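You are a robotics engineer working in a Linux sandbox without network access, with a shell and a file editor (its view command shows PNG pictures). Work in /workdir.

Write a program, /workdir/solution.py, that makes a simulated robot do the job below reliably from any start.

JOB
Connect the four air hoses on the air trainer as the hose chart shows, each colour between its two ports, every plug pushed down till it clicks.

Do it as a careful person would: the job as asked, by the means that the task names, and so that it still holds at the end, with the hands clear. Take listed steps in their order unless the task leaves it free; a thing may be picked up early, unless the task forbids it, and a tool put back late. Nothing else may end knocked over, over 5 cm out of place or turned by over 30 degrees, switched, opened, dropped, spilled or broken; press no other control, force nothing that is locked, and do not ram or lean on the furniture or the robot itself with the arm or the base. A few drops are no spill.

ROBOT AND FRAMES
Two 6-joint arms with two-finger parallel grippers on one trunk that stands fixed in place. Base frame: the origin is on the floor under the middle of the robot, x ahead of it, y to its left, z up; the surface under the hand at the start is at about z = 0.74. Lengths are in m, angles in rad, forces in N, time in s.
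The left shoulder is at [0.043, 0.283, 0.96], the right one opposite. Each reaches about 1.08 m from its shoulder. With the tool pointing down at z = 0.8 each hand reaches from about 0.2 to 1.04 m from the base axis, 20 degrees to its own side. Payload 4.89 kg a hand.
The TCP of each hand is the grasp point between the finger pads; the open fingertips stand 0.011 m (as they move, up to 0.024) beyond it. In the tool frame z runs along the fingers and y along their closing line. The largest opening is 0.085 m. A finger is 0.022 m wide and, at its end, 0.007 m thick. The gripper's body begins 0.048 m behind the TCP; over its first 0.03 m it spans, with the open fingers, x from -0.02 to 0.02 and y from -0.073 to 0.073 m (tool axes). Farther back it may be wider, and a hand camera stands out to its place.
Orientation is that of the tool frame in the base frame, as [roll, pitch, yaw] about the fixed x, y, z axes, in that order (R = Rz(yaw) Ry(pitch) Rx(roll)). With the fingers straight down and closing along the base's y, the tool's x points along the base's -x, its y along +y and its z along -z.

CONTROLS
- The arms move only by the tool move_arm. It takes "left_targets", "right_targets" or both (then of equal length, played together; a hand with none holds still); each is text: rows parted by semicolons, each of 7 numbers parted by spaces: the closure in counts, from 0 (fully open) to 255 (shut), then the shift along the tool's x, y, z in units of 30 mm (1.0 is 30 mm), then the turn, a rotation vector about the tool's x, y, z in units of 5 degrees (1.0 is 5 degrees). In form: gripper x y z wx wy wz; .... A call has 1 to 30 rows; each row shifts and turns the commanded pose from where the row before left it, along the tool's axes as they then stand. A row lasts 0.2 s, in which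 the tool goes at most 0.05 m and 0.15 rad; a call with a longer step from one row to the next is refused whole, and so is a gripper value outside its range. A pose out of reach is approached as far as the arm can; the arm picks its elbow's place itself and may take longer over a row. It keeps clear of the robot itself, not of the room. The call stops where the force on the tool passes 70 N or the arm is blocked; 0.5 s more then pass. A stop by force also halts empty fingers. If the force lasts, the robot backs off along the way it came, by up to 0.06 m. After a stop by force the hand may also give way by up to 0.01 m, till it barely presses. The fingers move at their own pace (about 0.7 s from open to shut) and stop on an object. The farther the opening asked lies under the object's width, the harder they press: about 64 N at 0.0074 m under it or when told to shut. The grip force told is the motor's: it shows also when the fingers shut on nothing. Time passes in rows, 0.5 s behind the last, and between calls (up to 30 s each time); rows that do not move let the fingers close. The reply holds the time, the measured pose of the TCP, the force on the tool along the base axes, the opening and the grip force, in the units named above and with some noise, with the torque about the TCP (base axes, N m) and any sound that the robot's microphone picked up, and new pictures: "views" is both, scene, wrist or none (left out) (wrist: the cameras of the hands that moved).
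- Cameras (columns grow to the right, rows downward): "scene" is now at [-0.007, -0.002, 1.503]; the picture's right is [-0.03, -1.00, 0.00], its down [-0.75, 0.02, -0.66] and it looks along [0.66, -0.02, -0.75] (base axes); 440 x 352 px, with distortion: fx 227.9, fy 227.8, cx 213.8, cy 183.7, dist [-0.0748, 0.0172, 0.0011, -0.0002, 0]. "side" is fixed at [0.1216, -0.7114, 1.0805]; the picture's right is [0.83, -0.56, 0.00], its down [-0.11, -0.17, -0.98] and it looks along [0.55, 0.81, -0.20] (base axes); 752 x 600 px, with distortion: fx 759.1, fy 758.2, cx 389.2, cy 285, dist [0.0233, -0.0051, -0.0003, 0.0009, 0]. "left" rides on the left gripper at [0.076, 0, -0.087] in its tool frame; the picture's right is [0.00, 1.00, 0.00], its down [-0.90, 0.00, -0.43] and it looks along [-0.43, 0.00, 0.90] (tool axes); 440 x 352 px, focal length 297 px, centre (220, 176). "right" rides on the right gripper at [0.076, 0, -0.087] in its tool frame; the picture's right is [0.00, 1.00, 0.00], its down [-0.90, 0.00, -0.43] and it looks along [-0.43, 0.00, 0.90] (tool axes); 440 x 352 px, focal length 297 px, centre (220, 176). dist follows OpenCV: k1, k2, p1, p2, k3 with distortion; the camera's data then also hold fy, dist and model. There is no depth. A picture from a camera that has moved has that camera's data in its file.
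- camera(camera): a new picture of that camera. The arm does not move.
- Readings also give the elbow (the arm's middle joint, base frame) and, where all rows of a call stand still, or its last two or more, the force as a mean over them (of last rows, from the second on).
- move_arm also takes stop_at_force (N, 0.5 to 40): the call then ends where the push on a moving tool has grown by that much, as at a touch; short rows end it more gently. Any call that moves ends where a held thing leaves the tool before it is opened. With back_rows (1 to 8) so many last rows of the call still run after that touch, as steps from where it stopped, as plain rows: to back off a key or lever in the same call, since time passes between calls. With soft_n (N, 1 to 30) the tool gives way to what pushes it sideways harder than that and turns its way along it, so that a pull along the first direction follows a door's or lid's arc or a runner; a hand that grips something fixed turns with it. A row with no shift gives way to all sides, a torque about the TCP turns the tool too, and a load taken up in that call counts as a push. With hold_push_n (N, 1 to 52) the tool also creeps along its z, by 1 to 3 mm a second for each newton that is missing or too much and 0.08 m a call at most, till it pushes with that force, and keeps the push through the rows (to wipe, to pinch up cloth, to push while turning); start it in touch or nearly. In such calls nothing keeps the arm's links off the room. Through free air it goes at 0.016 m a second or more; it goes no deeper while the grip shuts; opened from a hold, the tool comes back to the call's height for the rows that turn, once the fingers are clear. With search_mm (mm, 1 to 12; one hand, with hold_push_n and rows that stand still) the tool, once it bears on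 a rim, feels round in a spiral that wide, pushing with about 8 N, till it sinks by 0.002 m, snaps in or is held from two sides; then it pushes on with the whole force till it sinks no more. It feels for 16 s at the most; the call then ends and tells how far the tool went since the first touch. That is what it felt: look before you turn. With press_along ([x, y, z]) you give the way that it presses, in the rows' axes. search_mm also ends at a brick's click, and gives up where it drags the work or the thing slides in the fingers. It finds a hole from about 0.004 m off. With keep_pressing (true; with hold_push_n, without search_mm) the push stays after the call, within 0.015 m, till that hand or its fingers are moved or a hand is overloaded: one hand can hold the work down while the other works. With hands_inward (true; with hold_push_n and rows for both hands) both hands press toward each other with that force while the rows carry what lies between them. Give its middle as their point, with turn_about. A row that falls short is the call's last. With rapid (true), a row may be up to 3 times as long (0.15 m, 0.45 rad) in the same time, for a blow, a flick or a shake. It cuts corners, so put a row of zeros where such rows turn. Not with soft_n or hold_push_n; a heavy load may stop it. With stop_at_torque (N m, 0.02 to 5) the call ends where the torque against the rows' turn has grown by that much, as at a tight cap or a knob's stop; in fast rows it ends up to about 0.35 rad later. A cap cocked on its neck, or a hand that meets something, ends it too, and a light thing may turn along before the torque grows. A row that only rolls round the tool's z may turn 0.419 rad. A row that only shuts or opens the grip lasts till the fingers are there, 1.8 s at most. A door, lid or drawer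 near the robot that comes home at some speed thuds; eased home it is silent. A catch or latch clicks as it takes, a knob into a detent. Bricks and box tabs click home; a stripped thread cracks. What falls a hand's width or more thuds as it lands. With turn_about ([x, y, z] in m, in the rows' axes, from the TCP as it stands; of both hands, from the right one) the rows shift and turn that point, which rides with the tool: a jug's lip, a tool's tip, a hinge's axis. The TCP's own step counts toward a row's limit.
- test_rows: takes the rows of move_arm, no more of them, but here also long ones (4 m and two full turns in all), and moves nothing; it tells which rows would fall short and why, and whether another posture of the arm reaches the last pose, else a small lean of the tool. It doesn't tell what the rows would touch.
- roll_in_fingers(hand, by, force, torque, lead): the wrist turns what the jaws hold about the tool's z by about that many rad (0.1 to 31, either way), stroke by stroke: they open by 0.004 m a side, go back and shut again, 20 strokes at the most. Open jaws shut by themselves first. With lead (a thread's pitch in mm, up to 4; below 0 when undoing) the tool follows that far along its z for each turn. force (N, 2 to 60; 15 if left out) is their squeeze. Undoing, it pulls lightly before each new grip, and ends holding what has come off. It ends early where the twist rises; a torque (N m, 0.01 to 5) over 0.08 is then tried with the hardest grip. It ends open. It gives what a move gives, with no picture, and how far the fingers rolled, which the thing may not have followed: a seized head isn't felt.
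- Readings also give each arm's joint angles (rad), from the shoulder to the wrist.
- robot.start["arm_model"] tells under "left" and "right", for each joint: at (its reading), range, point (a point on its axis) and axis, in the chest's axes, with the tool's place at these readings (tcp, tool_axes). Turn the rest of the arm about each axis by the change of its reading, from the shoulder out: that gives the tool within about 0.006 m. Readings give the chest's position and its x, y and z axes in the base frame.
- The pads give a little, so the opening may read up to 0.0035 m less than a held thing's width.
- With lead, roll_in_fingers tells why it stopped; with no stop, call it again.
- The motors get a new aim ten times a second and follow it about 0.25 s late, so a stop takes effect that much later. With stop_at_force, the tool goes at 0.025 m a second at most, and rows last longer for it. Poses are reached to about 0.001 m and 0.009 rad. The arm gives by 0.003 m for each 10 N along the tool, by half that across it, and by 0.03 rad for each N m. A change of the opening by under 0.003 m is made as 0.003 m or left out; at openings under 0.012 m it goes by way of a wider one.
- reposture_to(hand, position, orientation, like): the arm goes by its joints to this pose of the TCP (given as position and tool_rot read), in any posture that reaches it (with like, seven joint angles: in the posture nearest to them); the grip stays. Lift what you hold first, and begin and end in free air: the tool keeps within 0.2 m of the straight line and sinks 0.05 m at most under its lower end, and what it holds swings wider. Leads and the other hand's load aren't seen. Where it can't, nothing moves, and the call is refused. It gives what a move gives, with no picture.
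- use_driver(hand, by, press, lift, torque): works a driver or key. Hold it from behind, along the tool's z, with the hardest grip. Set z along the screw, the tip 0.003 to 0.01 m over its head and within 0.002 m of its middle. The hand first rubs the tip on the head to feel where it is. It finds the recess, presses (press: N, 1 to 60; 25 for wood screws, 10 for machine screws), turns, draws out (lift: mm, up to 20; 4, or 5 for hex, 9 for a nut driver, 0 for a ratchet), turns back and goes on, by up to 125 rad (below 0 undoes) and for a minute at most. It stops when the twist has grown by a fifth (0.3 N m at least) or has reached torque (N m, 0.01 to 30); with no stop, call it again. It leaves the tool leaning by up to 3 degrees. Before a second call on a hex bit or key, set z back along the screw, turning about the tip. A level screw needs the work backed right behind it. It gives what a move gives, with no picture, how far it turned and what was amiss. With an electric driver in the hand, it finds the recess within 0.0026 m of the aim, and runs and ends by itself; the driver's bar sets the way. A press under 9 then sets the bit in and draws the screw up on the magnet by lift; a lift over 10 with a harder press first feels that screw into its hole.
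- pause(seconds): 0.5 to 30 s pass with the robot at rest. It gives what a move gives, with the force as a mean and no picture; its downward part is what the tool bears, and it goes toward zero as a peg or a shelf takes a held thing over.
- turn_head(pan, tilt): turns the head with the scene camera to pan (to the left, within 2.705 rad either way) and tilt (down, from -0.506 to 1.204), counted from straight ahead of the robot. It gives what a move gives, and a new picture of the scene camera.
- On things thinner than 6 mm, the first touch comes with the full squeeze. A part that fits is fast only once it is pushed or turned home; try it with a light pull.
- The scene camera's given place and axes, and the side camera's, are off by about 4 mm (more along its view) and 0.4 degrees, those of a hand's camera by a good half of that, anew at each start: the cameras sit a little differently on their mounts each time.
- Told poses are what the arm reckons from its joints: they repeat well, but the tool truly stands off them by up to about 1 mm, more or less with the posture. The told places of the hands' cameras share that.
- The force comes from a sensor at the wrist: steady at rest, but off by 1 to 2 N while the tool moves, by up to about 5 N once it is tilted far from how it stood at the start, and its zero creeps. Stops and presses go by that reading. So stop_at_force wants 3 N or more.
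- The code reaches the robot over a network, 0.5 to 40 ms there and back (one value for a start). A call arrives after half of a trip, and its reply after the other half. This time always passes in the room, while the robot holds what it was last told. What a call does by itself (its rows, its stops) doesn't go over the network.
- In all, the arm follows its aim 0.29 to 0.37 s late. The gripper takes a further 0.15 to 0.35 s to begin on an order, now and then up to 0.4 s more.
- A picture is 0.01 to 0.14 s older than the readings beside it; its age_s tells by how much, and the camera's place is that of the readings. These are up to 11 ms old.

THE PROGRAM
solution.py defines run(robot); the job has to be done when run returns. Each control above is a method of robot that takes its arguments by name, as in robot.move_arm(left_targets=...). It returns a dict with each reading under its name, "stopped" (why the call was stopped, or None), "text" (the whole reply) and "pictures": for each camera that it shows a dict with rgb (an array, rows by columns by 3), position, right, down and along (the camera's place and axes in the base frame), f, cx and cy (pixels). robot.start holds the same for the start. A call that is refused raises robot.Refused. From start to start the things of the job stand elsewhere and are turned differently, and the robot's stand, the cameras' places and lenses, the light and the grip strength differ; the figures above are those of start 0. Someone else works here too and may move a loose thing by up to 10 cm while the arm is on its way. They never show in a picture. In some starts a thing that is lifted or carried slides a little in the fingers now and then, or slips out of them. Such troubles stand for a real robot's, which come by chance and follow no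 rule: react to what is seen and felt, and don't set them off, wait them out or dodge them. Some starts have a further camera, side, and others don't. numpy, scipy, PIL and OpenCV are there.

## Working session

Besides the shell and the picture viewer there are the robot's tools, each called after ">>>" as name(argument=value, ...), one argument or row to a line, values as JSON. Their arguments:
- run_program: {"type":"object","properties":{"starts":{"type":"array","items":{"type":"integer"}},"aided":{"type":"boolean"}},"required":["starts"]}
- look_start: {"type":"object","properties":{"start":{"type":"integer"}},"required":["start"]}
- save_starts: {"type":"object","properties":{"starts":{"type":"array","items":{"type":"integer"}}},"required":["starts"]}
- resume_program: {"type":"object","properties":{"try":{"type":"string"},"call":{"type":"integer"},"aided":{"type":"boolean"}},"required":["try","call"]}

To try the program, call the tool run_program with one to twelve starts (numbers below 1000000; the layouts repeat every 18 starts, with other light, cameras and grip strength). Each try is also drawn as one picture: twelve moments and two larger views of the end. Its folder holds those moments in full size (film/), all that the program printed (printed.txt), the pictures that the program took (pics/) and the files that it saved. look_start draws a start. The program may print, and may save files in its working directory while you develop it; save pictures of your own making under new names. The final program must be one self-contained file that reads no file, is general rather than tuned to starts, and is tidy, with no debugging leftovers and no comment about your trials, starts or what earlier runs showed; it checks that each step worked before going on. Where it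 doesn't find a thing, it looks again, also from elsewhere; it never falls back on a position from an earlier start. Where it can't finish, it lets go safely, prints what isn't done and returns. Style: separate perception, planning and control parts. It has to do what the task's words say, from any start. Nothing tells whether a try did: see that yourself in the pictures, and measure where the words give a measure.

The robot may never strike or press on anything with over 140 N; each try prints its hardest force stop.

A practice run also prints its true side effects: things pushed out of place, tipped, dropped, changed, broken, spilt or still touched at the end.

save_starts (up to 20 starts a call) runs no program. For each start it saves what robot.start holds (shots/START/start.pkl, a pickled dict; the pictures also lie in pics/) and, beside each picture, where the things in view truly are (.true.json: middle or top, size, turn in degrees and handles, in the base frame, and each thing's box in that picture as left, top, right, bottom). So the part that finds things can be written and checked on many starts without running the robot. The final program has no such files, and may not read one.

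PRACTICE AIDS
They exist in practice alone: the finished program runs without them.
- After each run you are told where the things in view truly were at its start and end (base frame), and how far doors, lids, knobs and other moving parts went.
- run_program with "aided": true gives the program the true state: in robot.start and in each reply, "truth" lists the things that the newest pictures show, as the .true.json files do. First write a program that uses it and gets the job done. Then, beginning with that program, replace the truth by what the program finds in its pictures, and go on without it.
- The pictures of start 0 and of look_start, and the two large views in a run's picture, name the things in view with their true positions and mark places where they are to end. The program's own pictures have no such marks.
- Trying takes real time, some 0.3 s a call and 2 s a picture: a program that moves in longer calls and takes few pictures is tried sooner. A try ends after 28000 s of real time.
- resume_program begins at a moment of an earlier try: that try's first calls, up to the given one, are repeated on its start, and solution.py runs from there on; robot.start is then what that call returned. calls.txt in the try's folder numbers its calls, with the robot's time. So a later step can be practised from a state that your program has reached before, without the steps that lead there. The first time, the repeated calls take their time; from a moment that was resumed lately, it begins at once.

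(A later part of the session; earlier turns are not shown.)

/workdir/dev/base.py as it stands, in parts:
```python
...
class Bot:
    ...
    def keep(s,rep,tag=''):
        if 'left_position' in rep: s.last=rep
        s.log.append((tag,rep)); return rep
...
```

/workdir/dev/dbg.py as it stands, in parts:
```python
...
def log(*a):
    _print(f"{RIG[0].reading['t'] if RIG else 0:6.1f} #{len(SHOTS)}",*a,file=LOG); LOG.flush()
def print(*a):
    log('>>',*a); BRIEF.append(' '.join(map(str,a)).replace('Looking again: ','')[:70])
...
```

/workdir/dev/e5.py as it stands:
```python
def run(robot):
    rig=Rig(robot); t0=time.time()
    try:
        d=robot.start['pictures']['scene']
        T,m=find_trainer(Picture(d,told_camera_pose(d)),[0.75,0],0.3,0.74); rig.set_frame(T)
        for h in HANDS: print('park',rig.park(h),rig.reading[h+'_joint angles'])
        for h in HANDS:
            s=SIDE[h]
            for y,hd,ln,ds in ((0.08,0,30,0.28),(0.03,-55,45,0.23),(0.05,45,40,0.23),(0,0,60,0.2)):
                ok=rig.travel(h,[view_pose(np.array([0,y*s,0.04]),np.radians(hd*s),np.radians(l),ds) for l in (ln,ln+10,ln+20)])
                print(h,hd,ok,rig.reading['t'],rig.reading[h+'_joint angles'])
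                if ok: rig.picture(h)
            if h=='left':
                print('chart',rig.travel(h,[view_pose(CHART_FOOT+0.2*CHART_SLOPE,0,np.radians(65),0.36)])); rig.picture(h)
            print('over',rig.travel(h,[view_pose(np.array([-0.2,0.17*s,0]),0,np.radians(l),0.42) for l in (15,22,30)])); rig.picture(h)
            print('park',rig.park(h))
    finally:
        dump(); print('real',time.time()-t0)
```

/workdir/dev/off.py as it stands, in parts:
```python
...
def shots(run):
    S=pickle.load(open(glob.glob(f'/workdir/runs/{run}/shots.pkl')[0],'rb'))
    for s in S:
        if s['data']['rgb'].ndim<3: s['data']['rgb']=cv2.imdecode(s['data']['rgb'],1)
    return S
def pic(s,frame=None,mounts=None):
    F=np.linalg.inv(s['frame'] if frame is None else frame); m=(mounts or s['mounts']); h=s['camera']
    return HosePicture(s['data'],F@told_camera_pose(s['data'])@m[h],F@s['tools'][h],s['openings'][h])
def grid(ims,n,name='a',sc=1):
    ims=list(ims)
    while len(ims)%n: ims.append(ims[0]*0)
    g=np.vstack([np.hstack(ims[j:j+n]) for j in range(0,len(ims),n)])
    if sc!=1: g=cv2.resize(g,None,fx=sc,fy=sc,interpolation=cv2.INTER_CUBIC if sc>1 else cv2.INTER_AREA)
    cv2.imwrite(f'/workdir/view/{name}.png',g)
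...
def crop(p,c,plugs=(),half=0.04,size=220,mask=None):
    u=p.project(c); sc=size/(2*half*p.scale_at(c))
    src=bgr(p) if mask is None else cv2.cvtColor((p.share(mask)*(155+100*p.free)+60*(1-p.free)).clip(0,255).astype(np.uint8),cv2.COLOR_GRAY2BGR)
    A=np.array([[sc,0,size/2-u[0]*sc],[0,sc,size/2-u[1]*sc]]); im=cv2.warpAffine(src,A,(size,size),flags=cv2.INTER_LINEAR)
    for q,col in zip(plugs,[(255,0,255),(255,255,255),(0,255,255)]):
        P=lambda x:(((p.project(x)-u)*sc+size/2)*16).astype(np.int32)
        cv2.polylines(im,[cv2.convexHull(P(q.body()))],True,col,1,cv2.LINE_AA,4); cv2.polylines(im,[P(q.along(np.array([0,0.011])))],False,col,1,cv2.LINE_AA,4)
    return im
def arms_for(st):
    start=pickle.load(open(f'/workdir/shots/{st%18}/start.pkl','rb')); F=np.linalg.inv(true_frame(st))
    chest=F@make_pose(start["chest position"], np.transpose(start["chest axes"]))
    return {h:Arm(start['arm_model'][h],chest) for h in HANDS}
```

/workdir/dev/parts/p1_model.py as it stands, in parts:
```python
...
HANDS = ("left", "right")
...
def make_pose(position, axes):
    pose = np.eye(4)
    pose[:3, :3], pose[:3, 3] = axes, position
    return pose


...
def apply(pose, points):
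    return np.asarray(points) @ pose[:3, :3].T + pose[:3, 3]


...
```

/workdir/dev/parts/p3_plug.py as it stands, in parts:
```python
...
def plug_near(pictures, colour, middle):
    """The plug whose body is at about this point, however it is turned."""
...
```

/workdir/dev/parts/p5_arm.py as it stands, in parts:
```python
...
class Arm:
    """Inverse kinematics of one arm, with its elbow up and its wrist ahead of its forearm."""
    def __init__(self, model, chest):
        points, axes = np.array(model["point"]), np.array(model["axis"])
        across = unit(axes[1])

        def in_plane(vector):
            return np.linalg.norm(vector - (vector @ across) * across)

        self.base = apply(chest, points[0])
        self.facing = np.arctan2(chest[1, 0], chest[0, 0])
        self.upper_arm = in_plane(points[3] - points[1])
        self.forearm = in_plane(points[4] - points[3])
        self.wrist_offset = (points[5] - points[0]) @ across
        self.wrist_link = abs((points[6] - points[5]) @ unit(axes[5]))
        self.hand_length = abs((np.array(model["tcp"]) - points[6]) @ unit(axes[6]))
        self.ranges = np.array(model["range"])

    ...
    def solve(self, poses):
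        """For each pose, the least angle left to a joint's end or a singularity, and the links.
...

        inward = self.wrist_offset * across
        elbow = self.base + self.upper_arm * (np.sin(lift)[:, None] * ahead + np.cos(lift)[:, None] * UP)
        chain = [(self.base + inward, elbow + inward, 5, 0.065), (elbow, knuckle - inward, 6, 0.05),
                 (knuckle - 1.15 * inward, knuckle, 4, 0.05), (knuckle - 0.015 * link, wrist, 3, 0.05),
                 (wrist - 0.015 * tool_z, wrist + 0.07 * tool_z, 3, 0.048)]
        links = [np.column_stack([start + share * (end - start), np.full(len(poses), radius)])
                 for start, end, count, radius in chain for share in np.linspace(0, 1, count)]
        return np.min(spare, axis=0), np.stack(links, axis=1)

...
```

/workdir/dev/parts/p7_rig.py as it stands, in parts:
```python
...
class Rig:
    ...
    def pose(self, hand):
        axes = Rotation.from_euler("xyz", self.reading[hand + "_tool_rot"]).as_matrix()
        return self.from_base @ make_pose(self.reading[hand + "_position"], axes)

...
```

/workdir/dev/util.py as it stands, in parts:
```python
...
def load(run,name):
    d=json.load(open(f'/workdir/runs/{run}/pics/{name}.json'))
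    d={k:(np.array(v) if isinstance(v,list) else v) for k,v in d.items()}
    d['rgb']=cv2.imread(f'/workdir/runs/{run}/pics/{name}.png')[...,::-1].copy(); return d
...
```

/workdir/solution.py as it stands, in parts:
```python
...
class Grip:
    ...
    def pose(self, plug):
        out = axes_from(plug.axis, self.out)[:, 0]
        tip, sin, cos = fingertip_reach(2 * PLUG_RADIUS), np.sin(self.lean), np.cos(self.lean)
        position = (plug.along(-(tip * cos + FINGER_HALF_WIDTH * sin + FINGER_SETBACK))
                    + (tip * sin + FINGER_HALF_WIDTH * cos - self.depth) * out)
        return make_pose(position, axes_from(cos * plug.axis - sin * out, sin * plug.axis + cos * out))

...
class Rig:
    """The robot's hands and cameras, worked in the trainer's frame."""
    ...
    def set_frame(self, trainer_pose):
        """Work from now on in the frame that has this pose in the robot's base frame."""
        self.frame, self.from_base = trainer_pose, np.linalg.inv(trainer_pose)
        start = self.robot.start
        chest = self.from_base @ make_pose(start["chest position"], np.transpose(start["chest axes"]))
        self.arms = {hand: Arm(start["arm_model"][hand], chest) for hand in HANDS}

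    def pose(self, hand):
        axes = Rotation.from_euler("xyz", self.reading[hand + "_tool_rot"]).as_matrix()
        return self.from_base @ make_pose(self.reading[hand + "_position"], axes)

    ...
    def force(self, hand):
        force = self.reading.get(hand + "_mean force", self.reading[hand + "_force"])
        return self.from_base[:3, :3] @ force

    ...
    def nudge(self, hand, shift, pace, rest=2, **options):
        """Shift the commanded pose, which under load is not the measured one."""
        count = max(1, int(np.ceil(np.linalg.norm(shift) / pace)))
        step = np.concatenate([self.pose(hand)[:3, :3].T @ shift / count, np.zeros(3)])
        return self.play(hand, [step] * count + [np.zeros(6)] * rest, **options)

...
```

```bash
cd /workdir/dev && sed -i 's/abs((np.array(model\["tcp"\]) - points\[6\]) @ unit(axes\[6\]))/abs((np.array(model["tcp"]) - points[5]) @ unit(axes[6]))/' parts/p5_arm.py && python3 - <<'E'
from off import *
import inspect
src=open('parts/p5_arm.py').read().replace("return np.min(spare, axis=0), np.stack(links, axis=1)","self.q=(heading,lift,bend,pitch,roll); self.el=elbow+inward; return np.min(spare, axis=0), np.stack(links, axis=1)")
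exec(src)
L=pickle.load(open('/workdir/runs/003_start0/log.pkl','rb'))
st=pickle.load(open('/workdir/shots/0/start.pkl','rb')); chest=make_pose(st["chest position"], np.transpose(st["chest axes"]))
for tag,r in [('s',st)]+L[::3]:
    if 'left_position' not in r: continue
    for h in (HANDS if tag=='s' else ['left']):
        a=Arm(st['arm_model'][h],chest); T=make_pose(r[h+'_position'],Rotation.from_euler('xyz',r[h+'_tool_rot']).as_matrix())
        a.solve(T[None]); print(tag,np.ravel(a.q).round(3),r[h+'_joint angles'],a.el[0].round(3),r[h+'_elbow'])
E
python3 t12.py
```

```text
s [-0.121 -0.023  1.842  1.819 -0.121] [0.12, -0.023, 0.0, 1.841, 1.819, 1.571, 0.12] [0.035 0.288 1.385] [0.05, 0.414, 1.385]
s [-0.032  0.412  1.408  1.822 -0.032] [-0.031, 0.414, 0.0, 1.407, 1.82, 1.571, -0.031] [ 0.234 -0.291  1.349] [0.2309, -0.4179, 1.3492]
 [-0.122 -0.022  1.841  1.819 -0.121] [0.12, -0.021, 0.0, 1.84, 1.819, 1.571, 0.12] [0.035 0.288 1.385] [0.05, 0.414, 1.385]
pre2 [-0.348  0.749  1.983  3.088 -2.082] [0.347, 0.75, 0.0, 1.983, 3.089, 0.85, 2.082] [0.287 0.196 1.271] [0.33, 0.315, 1.271]
lift [-0.351  0.586  1.991  2.931 -2.086] [0.351, 0.586, 0.0, 1.988, 2.927, 0.86, 2.082] [0.235 0.214 1.314] [0.278, 0.3328, 1.314]
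near [-0.392  0.888  1.569  3.203 -0.288] [0.391, 0.888, 0.0, 1.567, 3.203, 1.838, 0.288] [0.314 0.17  1.228] [0.362, 0.2879, 1.2281]
[[-2.9671 -1.6581  0.      0.0349 -1.1519 -2.9671 -3.0543]
 [ 2.9671  1.9548  0.      2.8623  4.7648  2.9671  3.0543]]
start 4 headings 90..270 by 10
   (-0.13, 0.28) l ##xxxxrrrrrrrrrrrrr #######rr##rrrrrrrr ###########rrrrrrrr
   (-0.13, 0.28) r ##xxxxx#jjjjjjjjjjj ########jjjjjjjjjjj ##########jjjjjjjjj
   (-0.17, 0.1) l ####xxxx###xxx###rr ##################r ###################
   (-0.17, 0.1) r ####xxxx###xxx##### ################### ###################
   (-0.17, -0.05) l jjjjjjjjjjxxxxx#### #jjjjjjjj########## ###################
   (-0.17, -0.05) r #####xxxxxxxxxx#### ################### ###################
   SUPPLY  l:........########### r:..#################
   IN      l:###...############. r:..#################
   P       l:#################.. r:###################
   OUT     l:################... r:###################
   REAR    l:###############.... r:###################
   B       l:###############.... r:###################
   FRONT   l:############....... r:###################
start 0 headings 90..270 by 10
   (-0.13, 0.28) l ##xxxxxrrrrrrrrrrrr ###########rrrrrrrr ############rrrrrrr
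   (-0.13, 0.28) r ##xxxjjjjjjjjjjjjjj #####jjjjjjjjjjjjjj #####jjjjjjjjjjjjjj
   (-0.17, 0.1) l ####xxxx###xxx##### ################### ###################
   (-0.17, 0.1) r ####xxxx#jjjjjjjjjj ##########jjjjjjjj# ###################
   (-0.17, -0.05) l ##jjjjjjjxxxxxx#### ####jjj############ ###################
   (-0.17, -0.05) r #####xxxxxxxxxx#### ################### ###################
   SUPPLY  l:...##...########### r:.....##############
   IN      l:################### r:.....##############
   P       l:################### r:.##################
   OUT     l:#################.. r:...################
   REAR    l:################... r:..#################
   B       l:#################.. r:###################
   FRONT   l:##############..... r:###################
start 11 headings 90..270 by 10
   (-0.13, 0.28) l ##xxxxxjjj#rrrrrrrr ###########rrrrrrrr ############rrrrrrr
   (-0.13, 0.28) r ##jjjjjjjjjjjjjjjjj ##jjjjjjjjjjjjjjjjj #jjjjjjjjjjjjjjjjjj
   (-0.17, 0.1) l ####xjjjjj#xxx##### ################### ###################
   (-0.17, 0.1) r ####xjjjjjjjjjjjjjj ######jjjjjjjjjjjjj ######jjjjjjjjjjjjj
   (-0.17, -0.05) l #jjjjjjjjjjjxxx#### ##jjjjjjjjj######## ####jjjj###########
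   (-0.17, -0.05) r #####xxjjjjjjjjjjj# ########jjjjjjjjj## ###########jjjj####
   SUPPLY  l:...################ r:.........##########
   IN      l:#################.. r:.........########..
   P       l:#################.. r:....###############
   OUT     l:################... r:.......############
   REAR    l:###############.... r:.....##############
   B       l:################... r:...################
   FRONT   l:############....... r:...################
```

```bash
cd /workdir/dev && python3 - <<'E'
from off import *
S=shots('008_start0')
for i in (17,18,41,42,43,49,64,65,66,70,71):
    print(i,S[i]['tag'][-30:],[(t['name'][:3],t['centre'],t['tilt']) for t in S[i]['truth'] if 'hose plug' in t['name'] and t['centre'][2]>0.752 and t['name'][0] in ('b' if i<20 else 'y' if i not in (64,65,66) else 'r')])
for i in (17,41,64,65):
    s=S[i]; T=s['tools'][s['camera']]
    for t in s['truth']:
        if 'hose plug' in t['name'] and np.linalg.norm(t['centre']-T[:3,3])<0.05: print(i,(apply(np.linalg.inv(T),t['centre'])*1000).round(1),t['tilt'])
print(S[20]['frame'])
E
```

```text
17 work/connect_next/insert [('blu', [0.724, 0.185, 0.815], 0)]
18 run/work/connect_next/overview [('blu', [0.723, 0.185, 0.789], 2)]
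41 work/connect_next/insert [('yel', [0.721, 0.021, 0.816], 3)]
42 run/work/connect_next/overview [('yel', [0.718, 0.019, 0.793], 4)]
43 run/work/connect_next/overview [('yel', [0.718, 0.019, 0.793], 4)]
49 work/connect_next/insert [('yel', [0.718, 0.019, 0.793], 4)]
64 work/connect_next/take [('red', [0.718, -0.025, 0.789], 1)]
65 work/connect_next/insert [('red', [0.718, -0.025, 0.789], 1), ('red', [0.798, -0.029, 0.816], 2)]
66 run/work/connect_next/overview [('red', [0.718, -0.025, 0.789], 0), ('red', [0.832, -0.082, 0.761], 64)]
70 work/connect_next/take [('yel', [0.718, 0.019, 0.793], 4)]
71 run/work/connect_next/overview [('yel', [0.718, 0.019, 0.791], 3), ('yel', [0.779, 0.15, 0.757], 90)]
17 [ 0.1 -0.1 27.9] 0
41 [-0.8 -0.3 28.9] 3
64 [-1.  -0.4 27.2] 76
65 [-0.9 -0.2 27.6] 2
[[ 1.      0.0061  0.      0.7581]
 [-0.0061  1.      0.      0.0006]
 [ 0.      0.      1.      0.7395]
 [ 0.      0.      0.      1.    ]]
```

```bash
cd /workdir/dev && awk '$0 ~ / 35[0-9]\./' ../runs/008_start0/calls.txt | cut -c1-160; grep -n "" ../runs/008_start0/calls.txt | sed -n 1,2p | cut -c1-200
```

```text
190 351.1 s move_arm
191 352.6 s move_arm
192 354.1 s move_arm
193 356.1 s move_arm
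194 358.2 s move_arm
1:1 2.5 s move_arm
2:2 5.4 s move_arm
```

```bash
cd /workdir/dev && cat > e7.py <<'E'
def run(robot):
    rig=Rig(robot); h='left'; rig.closure[h]=255; rig.set_frame(make_pose([.758,0,.74],np.eye(3)))
    def rep(tag,look=False):
        t=''
        if look:
            tr=robot.camera(camera=h)['truth']; t=[(x['centre'],x['tilt']) for x in tr if x['name']=='yellow hose plug' and x['centre'][2]>0.77]
        print(tag,(rig.pose(h)[:3,3]*1000).round(1),rig.force(h).round(1),rig.reading[h+'_moment'],rig.sounds,t)
    rig.nudge(h,np.zeros(3),1,rest=3); rep('start',True)
    for d in ([0,1,0],[0,-1,0],[1,0,0],[-1,0,0]):
        for k in (1,1,-2):
            rig.nudge(h,np.array(d)*0.0015*k,0.003); rep((d,k),k==1)
            if 'snap' in rig.sounds: return
E
cat parts/p[1-7]*.py e7.py > ../solution.py
```

```text
(no output)
```

>>> resume_program(
  try="008_start0",
  call=192,
  aided=true,
)

```text
start 0: the program ran to its end; ended at 366 s after 16 calls; force stops 0; side effects: al yellow hose a is still touched; picture: runs/009_start0/film.png
truly, at the start (base frame, m): blue air hose middle [0.619, 0.115, 0.743]; blue hose plug middle [0.628, 0.268, 0.747], turned -28.0 degrees; blue hose plug middle [0.61, -0.038, 0.747], turned -161.0 degrees; yellow air hose middle [0.525, 0.074, 0.743]; yellow hose plug middle [0.522, 0.228, 0.747], turned 76.0 degrees; yellow hose plug middle [0.527, -0.08, 0.747], turned 103.0 degrees; red air hose middle [0.633, 0.027, 0.743]; red hose plug middle [0.636, 0.181, 0.747], turned 95.0 degrees; red hose plug middle [0.631, -0.126, 0.747], turned 76.0 degrees; green air hose middle [0.599, -0.048, 0.743]; green hose plug middle [0.558, 0.1, 0.747], turned -18.0 degrees; green hose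 plug middle [0.639, -0.196, 0.747], turned -123.0 degrees; teach pointer middle [0.602, 0.484, 0.797], turned -90.0 degrees; mast camera middle [0.672, 0.485, 0.779], turned 0.0 degrees; tool holder middle [0.638, 0.485, 0.754], turned -90.0 degrees; hose chart middle [0.937, 0.0, 0.873], turned -90.0 degrees
truly, at the end (base frame, m): blue air hose middle [0.737, 0.22, 0.773]; blue hose plug middle [0.723, 0.185, 0.789], turned 38.0 degrees; blue hose plug middle [0.638, 0.28, 0.749], turned 157.0 degrees; yellow air hose middle [0.719, 0.043, 0.779]; yellow hose plug middle [0.718, 0.019, 0.789], turned 34.0 degrees; yellow hose plug middle [0.607, 0.087, 0.747], turned 73.0 degrees; red air hose middle [0.634, 0.027, 0.743]; red hose plug middle [0.636, 0.181, 0.747], turned 92.0 degrees; red hose plug middle [0.631, -0.126, 0.747], turned 171.0 degrees; green air hose middle [0.712, -0.082, 0.792]; green hose plug middle [0.597, -0.116, 0.749], turned -162.0 degrees; green hose plug middle [0.718, -0.07, 0.789], turned 145.0 degrees; hose chart middle [0.937, 0.0, 0.873], turned -90.0 degrees
start [-57.2   4.7  71.7] [ 0.3  7.  53. ] [0.5, -0.21, 0.1]  [([0.717, 0.018, 0.793], 6)]
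([0, 1, 0], 1) [-57.4   4.9  71.6] [ 0.5  2.7 52. ] [0.4, -0.28, 0.03]  [([0.717, 0.019, 0.793], 6)]
([0, 1, 0], 1) [-57.5   5.2  71.5] [ 1.1  0.  51.4] [0.26, -0.29, -0.03]  [([0.717, 0.019, 0.793], 6)]
([0, 1, 0], -2) [-57.2   4.9  71.4] [ 0.5  6.8 52.5] [0.41, -0.21, 0.02]  
([0, -1, 0], 1) [-57.1   4.7  71.4] [ 0.2  9.5 53.5] [0.5, -0.18, 0.08]  [([0.717, 0.019, 0.792], 6)]
([0, -1, 0], 1) [-56.8   4.4  71.2] [-0.8 14.1 54.4] [0.61, -0.14, 0.15]  [([0.717, 0.018, 0.792], 6)]
([0, -1, 0], -2) [-57.    4.8  71.1] [ 0.3  7.4 53.5] [0.6, -0.3, 0.11]  
([1, 0, 0], 1) [-56.9   4.8  71.1] [-2.2  7.5 53.7] [0.56, -0.17, 0.16]  [([0.717, 0.018, 0.792], 6)]
([1, 0, 0], 1) [-55.4   5.9  66.9] [-1.7  8.9 46.5] [0.34, -0.24, 0.17] snap [([0.718, 0.019, 0.789], 2)]
```

```bash
cd /workdir/dev && cat > t14.py <<'E'
from off import *
S=shots('008_start0'); ims=[]
for c,idx,mid in (('blue',(12,13,14),(-.1315,.2616,.0075)),('yellow',(36,37,38),(-.2368,.2195,.008)),('red',(44,45,46),(-.123,.174,.0075)),('green',(52,53,54),(-.1556,-.1145,.011))):
    ps=[pic(S[i]) for i in idx]; q=plug_near(ps[:2],c,np.array(mid)); print(c,q.match,q.shoulder,q.axis)
    for p in ps: ims+=[crop(p,q.middle,[q],0.035),crop(p,q.middle,[q],0.035,mask=c)]
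grid(ims,6)
E
python3 t14.py
```

```text
blue 0.7787449671833868 [-0.1306  0.2756  0.0073] [0.0722 0.9974 0.0016]
yellow 0.572189979882633 [-0.2368  0.2335  0.0089] [-0.004   0.9991  0.0433]
red 0.7816959901646755 [-0.1229  0.1882  0.0075] [-0.0003  1.      0.0055]
green 0.9215732872002543 [-0.1682 -0.1186  0.0069] [-0.8985 -0.2914 -0.3283]
```

View /workdir/view/a.png

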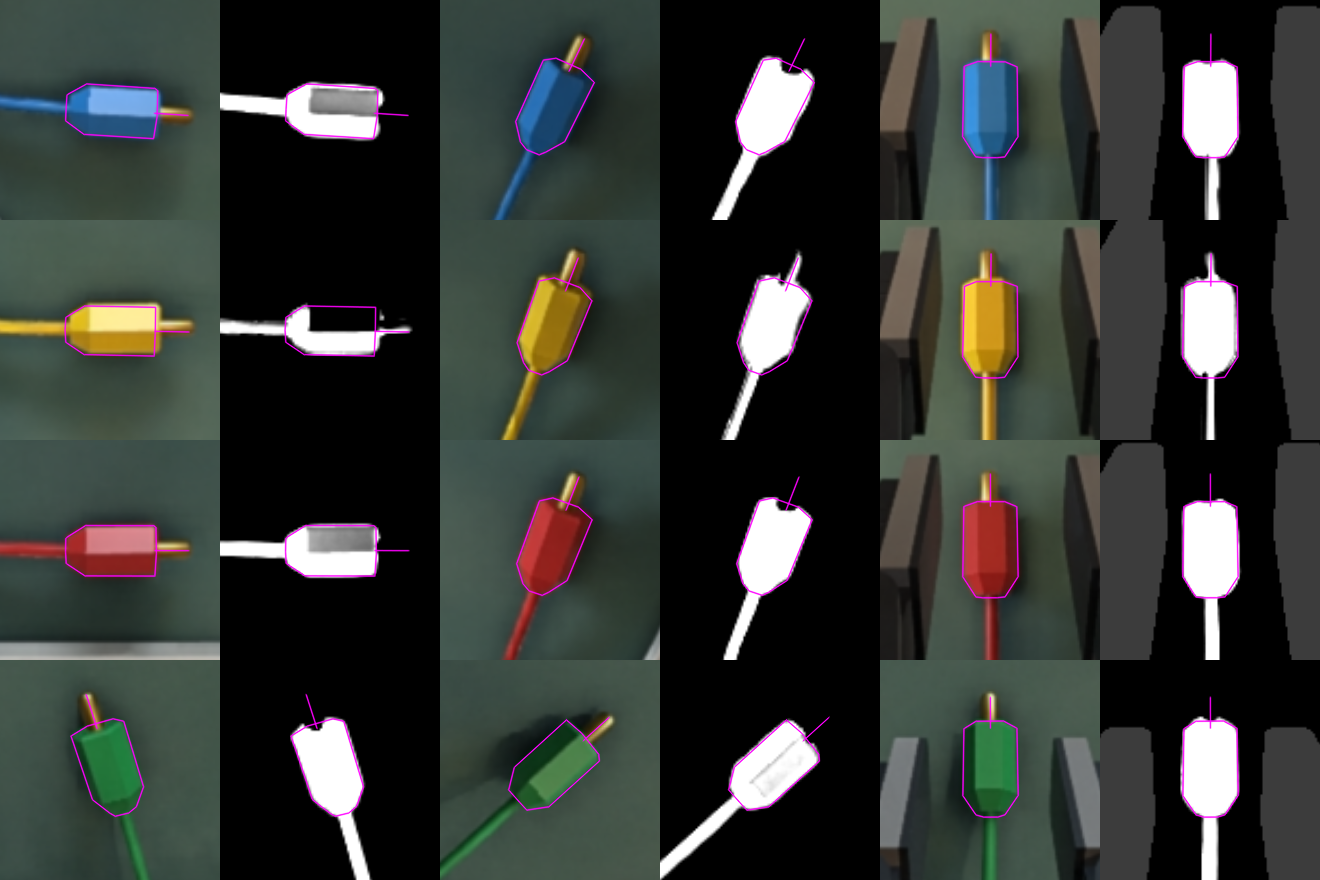

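```bash
cd /workdir/dev; cat b.sh; cat parts/p1*.py parts/p2*.py
```

```text
#!/bin/sh
cd /workdir/dev; cat parts/p*.py dbg.py > ../solution.py; python3 -m py_compile ../solution.py
"""Connect the four air hoses of the air trainer as its hose chart shows.

Each plug is picked up with the hand leaning along it, tipped upright, measured in the fingers
with both hand cameras and pushed into its port till it clicks.

Unless said otherwise, places are in the trainer's frame: the origin is on the table under the
middle of its plate, x points to the chart, y to the left and z up. Lengths are in m.
"""
import itertools
from dataclasses import dataclass

import cv2
import numpy as np
from scipy.optimize import least_squares
from scipy.spatial import cKDTree
from scipy.spatial.transform import Rotation

# ======================================================================================
# Geometry, and the shapes of the things and of the hand
# ======================================================================================

UP = np.array([0.0, 0.0, 1.0])
HANDS = ("left", "right")
SIDE = {"left": 1, "right": -1}
OTHER = {"left": "right", "right": "left"}
COLOURS = ("blue", "yellow", "red", "green")

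ROUGH_TABLE_HEIGHT = 0.74
PLATE_TOP = 0.008
PORT_HEIGHT = 0.040
PORTS = {name: np.array([x, y, PORT_HEIGHT]) for name, (x, y) in {
    "SUPPLY": (-0.035, 0.185), "P": (-0.04, 0.02), "A": (-0.04, -0.025), "B": (-0.04, -0.07),
    "IN": (0.04, 0.115), "OUT": (0.04, 0.045), "REAR": (0.04, -0.03), "FRONT": (0.04, -0.14),
}.items()}

# Boxes as (lowest corner, highest corner).
TRAINER = {
    "plate": ((-0.073, -0.22, 0), (0.075, 0.22, PLATE_TOP)),
    "valve": ((-0.067, -0.125, 0), (-0.022, 0.043, PORT_HEIGHT)),
    "solenoid": ((-0.06, -0.166, 0), (-0.03, -0.125, 0.037)),
    "supply": ((-0.064, 0.161, 0), (-0.017, 0.209, PORT_HEIGHT)),
    "regulator": ((0.013, 0.025, 0), (0.058, 0.135, PORT_HEIGHT)),
    "gauge": ((0.025, 0.065, 0), (0.055, 0.095, 0.05)),
    "rear cap": ((0.013, -0.047, 0), (0.058, -0.013, PORT_HEIGHT)),
    "front cap": ((0.013, -0.157, 0), (0.058, -0.123, PORT_HEIGHT)),
    "barrel": ((0.026, -0.123, 0), (0.054, -0.047, 0.038)),
    "rod": ((0.032, -0.212, 0), (0.048, -0.157, 0.032)),
}
# The wall behind the table and the next work place on it, which the arms keep out of.
KEEP_OUT = (
    ((0.30, -2.0, 0), (2.0, 2.0, 2.0)),
    ((-0.24, 0.44, 0), (0.30, 2.0, 0.13)),
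    ((-0.30, 0.56, 0), (0.30, 2.0, 0.35)),
    ((0.07, 0.39, 0), (0.30, 2.0, 0.28)),
)
WORK_AREA = ((-0.55, -0.47), (0.10, 0.44))

# The chart leans back behind the trainer; its diagram is a plan of the trainer to scale.
CHART_FOOT = np.array([0.0825, 0.0, 0.0])
CHART_SLOPE = np.array([np.sin(np.pi / 6), 0.0, np.cos(np.pi / 6)])
CHART_NORMAL = np.array([-CHART_SLOPE[2], 0.0, CHART_SLOPE[0]])
CHART_HALF_WIDTH, CHART_HEIGHT = 0.21, 0.265
DIAGRAM_MIDDLE, DIAGRAM_SCALE = 0.1995, 0.885
CHART_COLOURED = (((0.047, 0.121), (0.147, 0.194)), ((0.152, 0.246), (-0.135, 0.177)))

STEM_LENGTH, STEM_RADIUS = 0.011, 0.003
HEX_LENGTH, BODY_LENGTH = 0.022, 0.028
PLUG_RADIUS, PLUG_HALF_FLATS, NECK_RADIUS = 0.00866, 0.0075, 0.0045
HOSE_LENGTH, HOSE_RADIUS = 0.27, 0.002

FULL_OPENING = 0.085
FINGER_HALF_WIDTH, FINGER_THICKNESS, PAD_LENGTH = 0.011, 0.007, 0.0375
CAMERA_PLACE = np.array([0.076, 0.0, -0.087])
CAMERA_LOOK = np.array([-0.43, 0.0, 0.903])

FINGER_SETBACK = 0.003     # from a held plug's shoulder back to the fingertips
HOVER = 0.028              # from a port up to the shoulder, where the held plug is measured
LANDING_DISTANCE = 0.2     # from a port to where the other plug of its hose is laid down
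HARDEST_PUSH = 52.0        # N
# Where the stem feels for a port, as (along the fingers, across them): a hand's camera tells
# least about how far from it the plug is.
SEARCH_PATTERN = 0.001 * np.array([(0, 0), (2, 0), (-2, 0), (4, 0), (-4, 0), (0, 2), (0, -2), (6.5, 0), (-6.5, 0)])


def unit(vector):
    vector = np.asarray(vector, float)
    return vector / np.maximum(np.linalg.norm(vector, axis=-1, keepdims=True), 1e-12)


def level(angle):
    """The horizontal unit vector at this angle from x."""
    return np.array([np.cos(angle), np.sin(angle), 0.0])


def wrap(angle):
    return (angle + np.pi) % (2 * np.pi) - np.pi


def turn(rotation_vector):
    return Rotation.from_rotvec(rotation_vector).as_matrix()


def rotation_vector(matrix):
    return Rotation.from_matrix(matrix).as_rotvec()


def make_pose(position, axes):
    pose = np.eye(4)
    pose[:3, :3], pose[:3, 3] = axes, position
    return pose


def axes_from(z_axis, rough_x):
    z_axis = unit(z_axis)
    y_axis = unit(np.cross(z_axis, rough_x))
    return np.column_stack([np.cross(y_axis, z_axis), y_axis, z_axis])


def apply(pose, points):
    return np.asarray(points) @ pose[:3, :3].T + pose[:3, 3]


def shifted(pose, shift):
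    return make_pose(pose[:3, 3] + shift, pose[:3, :3])


def box_corners(low, high):
    return np.array(list(itertools.product(*zip(low, high))))


def box_distance(points, boxes):
    """Signed distance from each point to the nearest of the boxes."""
    nearest = np.full(points.shape[:-1], np.inf)
    for low, high in boxes:
        excess = np.maximum(np.subtract(low, points), np.subtract(points, high))
        outside = np.linalg.norm(np.maximum(excess, 0), axis=-1)
        nearest = np.minimum(nearest, outside + np.minimum(excess.max(axis=-1), 0))
    return nearest


def chart_distance(points):
    excess = np.stack([(points - CHART_FOOT) @ CHART_NORMAL,
                       np.abs(points[..., 1]) - CHART_HALF_WIDTH,
                       points[..., 2] - CHART_HEIGHT], axis=-1)
    return excess.max(axis=-1)


def support_height(points):
    """Height of the table or the trainer under each point."""
    height = np.zeros(points.shape[:-1])
    for low, high in TRAINER.values():
        over = ((points[..., :2] >= low[:2]) & (points[..., :2] <= high[:2])).all(axis=-1)
        height = np.where(over, np.maximum(height, high[2]), height)
    return height


def in_work_area(points):
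    return ((points[..., :2] > WORK_AREA[0]) & (points[..., :2] < WORK_AREA[1])).all(axis=-1)


def fingertip_reach(opening):
    """How far the fingertips stand beyond the TCP; they swing on a link as they close."""
    return np.sqrt(0.05715 ** 2 - (opening / 2 - 0.0049) ** 2) - 0.0328


def finger_solids(opening):
    """Corner points, in the tool frame, of convex solids that make up both fingers."""
    tip, inner = fingertip_reach(opening), opening / 2
    pad = [(inner, tip), (inner + FINGER_THICKNESS, tip),
           (inner, tip - PAD_LENGTH), (inner + 0.013, tip - PAD_LENGTH)]
    links = [(inner, tip - PAD_LENGTH), (inner + 0.022, tip - PAD_LENGTH),
             (inner + 0.042, tip - 0.066), (0.075, -0.07), (0.004, -0.07)]
    return [np.array([(x, side * y, z) for y, z in outline for x in (-half_width, half_width)])
            for side in (-1, 1)
            for outline, half_width in ((pad, FINGER_HALF_WIDTH), (links, 0.017))]


@dataclass
class Plug:
    """A plug, by the middle of the face that its stem stands on and the way the stem points."""
    colour: str
    shoulder: np.ndarray
    axis: np.ndarray
    corner: np.ndarray = None   # from the axis to one edge of the hexagon
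    match: float = 0.0          # how well its outline fits the pictures, 0 to 1

    def __post_init__(self):
        rough = np.cross(self.axis, UP + [0.01, 0.02, 0]) if self.corner is None else self.corner
        self.corner = axes_from(self.axis, rough)[:, 0]

    def along(self, distance):
        """The point(s) on the axis this far ahead of the shoulder."""
        return self.shoulder + np.multiply.outer(distance, self.axis)

    @property
    def middle(self):
        return self.along(-BODY_LENGTH / 2)

    def rings(self, *sections):
        """The corners of hexagons around the axis, each given as (distance ahead, radius)."""
        angles = np.arange(6) * np.pi / 3
        spokes = (np.outer(np.cos(angles), self.corner)
                  + np.outer(np.sin(angles), np.cross(self.axis, self.corner)))
        return np.vstack([self.along(distance) + radius * spokes for distance, radius in sections])

    def body(self):
        return self.rings((0, PLUG_RADIUS), (-HEX_LENGTH, PLUG_RADIUS), (-BODY_LENGTH, NECK_RADIUS))

    def moved(self, pose):
        axes = pose[:3, :3]
        return Plug(self.colour, apply(pose, self.shoulder), axes @ self.axis, axes @ self.corner,
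                    self.match)


class Setback(Exception):
    """A step did not work; the job goes on from a new look."""


# ======================================================================================
# Perception
# ======================================================================================

def ramp(value, zero_at, one_at):
    return np.clip((value - zero_at) / (one_at - zero_at), 0, 1)


def told_camera_pose(data):
    return make_pose(data["position"], np.column_stack([data["right"], data["down"], data["along"]]))


class Picture:
    """A picture with its camera's pose and, for a hand camera, the hand's pose and opening."""

    def __init__(self, data, pose, tool=None, opening=None):
        self.pose, self.tool, self.opening = pose, tool, opening
        self.focal = np.array([data["f"], data.get("fy", data["f"])])
        self.centre = np.array([data["cx"], data["cy"]]) - 0.5
        rgb = np.ascontiguousarray(data["rgb"])
        if data.get("dist") is not None:
            lens = np.array([[self.focal[0], 0, self.centre[0]],
                             [0, self.focal[1], self.centre[1]], [0, 0, 1]])
            rgb = cv2.undistort(rgb, lens, np.asarray(data["dist"], float))
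        self.rgb = cv2.GaussianBlur(rgb.astype(np.float32), (0, 0), 0.6)
        self.log = np.log(self.rgb + 6)
        self.free = np.ones(rgb.shape[:2], np.float32)
        if tool is not None:
            self.hide([apply(tool, solid) for solid in finger_solids(opening)], 3)

    @property
    def position(self):
        return self.pose[:3, 3]

    def project(self, points):
        local = (np.asarray(points) - self.position) @ self.pose[:3, :3]
        return local[..., :2] / np.maximum(local[..., 2:], 1e-3) * self.focal + self.centre

    def rays(self, pixels):
        flat = (np.asarray(pixels, float) - self.centre) / self.focal
        return unit(np.concatenate([flat, np.ones_like(flat[..., :1])], axis=-1) @ self.pose[:3, :3].T)

    def scale_at(self, points):
        """Pixels to the metre at these points."""
        return self.focal[0] / np.maximum((points - self.position) @ self.pose[:3, 2], 1e-3)

    def sample(self, image, points):
        """The image's values where a 2-d array of points shows in it; 0 outside."""
        pixels = self.project(points).astype(np.float32)
        return cv2.remap(image, pixels[..., 0], pixels[..., 1], cv2.INTER_LINEAR)

    def shows(self, point):
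        return self.sample(self.free, np.reshape(point, (1, 1, 3)))[0, 0] > 0.5

    def cover(self, solids, margin=0):
        """Mask of the pixels that these convex solids cover."""
        mask = np.zeros(self.free.shape, np.uint8)
        for corners in solids:
            pixels = np.round(np.clip(self.project(corners), -4000, 4000)).astype(np.int32)
            cv2.fillConvexPoly(mask, cv2.convexHull(pixels), 1)
        size = 2 * margin + 1
        return cv2.dilate(mask, cv2.getStructuringElement(cv2.MORPH_ELLIPSE, (size, size))) > 0

    def hide(self, solids, margin):
        self.free[self.cover(solids, margin)] = 0


# ---- the trainer and its chart ----

def plane_grid(xs, ys, z):
    return np.stack([*np.meshgrid(xs, ys, indexing="ij"), np.full((len(xs), len(ys)), z)], axis=-1)


def trainer_features(log):
    """Brightness, blueness and greenness, weighted to count about alike."""
    red, green, blue = np.moveaxis(log, -1, 0)
    return np.dstack([0.5 * green, blue - red, 3 * (green - (red + blue) / 2)]).astype(np.float32)


def trainer_template(picture, middle, yaw, step):
    """How the trainer would look at this place, on the plane of its ports."""
    paints = {"plate": (170, 150, 130), "valve": (60, 85, 110), "supply": (135, 105, 55),
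              "barrel": (170, 165, 165), "gauge": (190, 170, 160), "rod": (130, 115, 100)}
    half = np.round(np.array([0.14, 0.26]) / step).astype(int)
    canvas = np.full((*(2 * half + 1), 3), (78, 95, 78), np.float32)
    axes = turn(yaw * UP)
    camera = picture.position - middle
    chart = CHART_FOOT + [(s * CHART_SLOPE[0], y, s * CHART_SLOPE[2])
                          for s in (0, 0.3) for y in (-CHART_HALF_WIDTH, CHART_HALF_WIDTH)]
    solids = [(chart, (205, 190, 175))]
    solids += [(box_corners(*box), paints.get(name, (55, 52, 52))) for name, box in TRAINER.items()]
    for corners, paint in solids:
        corners = (corners - PORT_HEIGHT * UP) @ axes.T
        flat = camera + (corners - camera) * (camera[2] / (camera[2] - corners[:, 2:]))
        pixels = np.round(flat[:, :2] / step + half).astype(np.int32)[:, ::-1]
        cv2.fillConvexPoly(canvas, cv2.convexHull(np.ascontiguousarray(pixels)), paint)
    return trainer_features(np.log(cv2.GaussianBlur(canvas, (0, 0), 0.8))), half


def find_trainer(picture, around, reach, height):
    """The trainer's rough pose in the picture's frame, and how well it matches (up to 1).

    It is sought within reach of the point around, on a table of the given height.
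    """
    step, top = 0.004, height + PORT_HEIGHT
    xs = around[0] + np.arange(-reach - 0.14, reach + 0.14, step)
    ys = around[1] + np.arange(-reach - 0.26, reach + 0.26, step)
    grid = plane_grid(xs, ys, top)
    plan = trainer_features(picture.sample(picture.log, grid))
    seen = picture.sample(picture.free, grid) > 0.99
    if not seen.any():
        return None, 0.0
    plan[~seen] = np.median(plan[seen], axis=0)
    best_pose, best_match = None, 0.0
    for yaw in np.radians(np.arange(-40, 41, 2)):
        template, half = trainer_template(picture, np.array([*around[:2], top]), yaw, step)
        _, match, _, (column, row) = cv2.minMaxLoc(
            cv2.matchTemplate(plan, template, cv2.TM_CCOEFF_NORMED))
        if match > best_match:
            place = [xs[row + half[0]], ys[column + half[1]], height]
            best_pose, best_match = make_pose(place, turn(yaw * UP)), match
    return best_pose, best_match


def find_port(picture, name, reach):
    """Where the port's brass ring shows, as a point at port height within reach of its place."""
    step, port = 0.0004, PORTS[name]
    sight = unit(port - picture.position)
    if picture.scale_at(port) * -sight[2] < 450:
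        return None

    def window(half_width):
        offsets = np.arange(-round(half_width / step), round(half_width / step) + 1) * step
        return plane_grid(offsets, offsets, 0)

    radius = np.linalg.norm(window(0.0116), axis=-1)
    template = (radius > 0.0048) if name == "SUPPLY" else (radius > 0.0063) & (radius < 0.0095)
    template = cv2.GaussianBlur(template.astype(np.float32), (0, 0), 2)
    grid = window(0.0116 + reach) + port
    brass = picture.sample(picture.log[..., 0] - picture.log[..., 2], grid)
    score = cv2.matchTemplate(brass, template, cv2.TM_CCOEFF_NORMED)
    _, best, _, (column, row) = cv2.minMaxLoc(score)
    if best < 0.6 or not (0 < row < len(score) - 1 and 0 < column < len(score) - 1):
        return None
    peak = [(line[0] - line[2]) / (2 * (line[0] - 2 * line[1] + line[2]) - 1e-9)
            for line in (score[row - 1:row + 2, column], score[row, column - 1:column + 2])]
    found = port + step * np.append(np.add((row, column), peak) - (len(score) - 1) / 2, 0)
    return found if picture.sample(picture.free, window(0.01) + found).min() > 0.5 else None


def calibrate(shots, frame):
    """Fit the trainer's pose and both cameras' mounts to the ports seen in the shots.

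    A shot is (hand, camera data, tool pose in the base frame, opening). Gives the trainer's pose,
    the mounts, and for each hand how many sightings agree with them.
    """
    def unpack(values):
        trainer = frame @ make_pose(values[:3], turn(values[3] * UP))
        mounts = {hand: make_pose(part[:3], turn(part[3:]))
                  for hand, part in zip(HANDS, values[4:].reshape(2, 6))}
        return trainer, mounts

    def misses(values):
        trainer, mounts = unpack(values)
        from_base = np.linalg.inv(trainer)
        errors = []
        for (hand, data, _, _), (picture, ports, pixels) in zip(shots, sightings):
            picture.pose = from_base @ told_camera_pose(data) @ mounts[hand]
            errors.append(picture.project(ports) - pixels)
        return errors

    def residuals(values):
        mount_spread = np.tile([0.002, 0.002, 0.004, 0.005, 0.005, 0.005], 2)
        return np.concatenate([2 * np.vstack(misses(values)).ravel(), values[4:] / mount_spread])

    values = np.zeros(16)
    for reach in (0.02, 0.008, 0.004):
        trainer, mounts = unpack(values)
        from_base = np.linalg.inv(trainer)
        sightings = []
        for hand, data, tool, opening in shots:
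            picture = Picture(data, from_base @ told_camera_pose(data) @ mounts[hand],
                              from_base @ tool, opening)
            found = {name: find_port(picture, name, reach) for name in PORTS}
            names = [name for name in PORTS if found[name] is not None]
            sightings.append((picture, np.reshape([PORTS[name] for name in names], (-1, 3)),
                              picture.project(np.reshape([found[name] for name in names], (-1, 3)))))
        values = least_squares(residuals, values, loss="soft_l1", f_scale=1.5, x_scale=0.003).x
    agreeing = dict.fromkeys(HANDS, 0)
    for (hand, *_), errors in zip(shots, misses(values)):
        agreeing[hand] += int((np.linalg.norm(errors, axis=1) < 2).sum())
    return *unpack(values), agreeing


def read_chart(picture):
    """For each colour, the two ports whose dots have it on the chart; None if it isn't clear."""
    offsets = np.arange(-0.008, 0.0081, 0.001)
    patch = np.multiply.outer(offsets, CHART_SLOPE)[:, None] + np.multiply.outer(offsets, [0, 1, 0])
    wiring = {colour: [] for colour in COLOURS}
    for name, (x, y, _) in PORTS.items():
        dot = CHART_FOOT + (DIAGRAM_MIDDLE + DIAGRAM_SCALE * x) * CHART_SLOPE + [0, DIAGRAM_SCALE * y, 0]
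        shares = {colour: picture.sample(colour_share(picture.log, colour), dot + patch).mean()
                  for colour in COLOURS}
        runner_up, colour = sorted(shares, key=shares.get)[-2:]
        if shares[colour] < max(0.1, 3 * shares[runner_up]):
            return None
        wiring[colour].append(name)
    return wiring if all(len(ports) == 2 for ports in wiring.values()) else None
```

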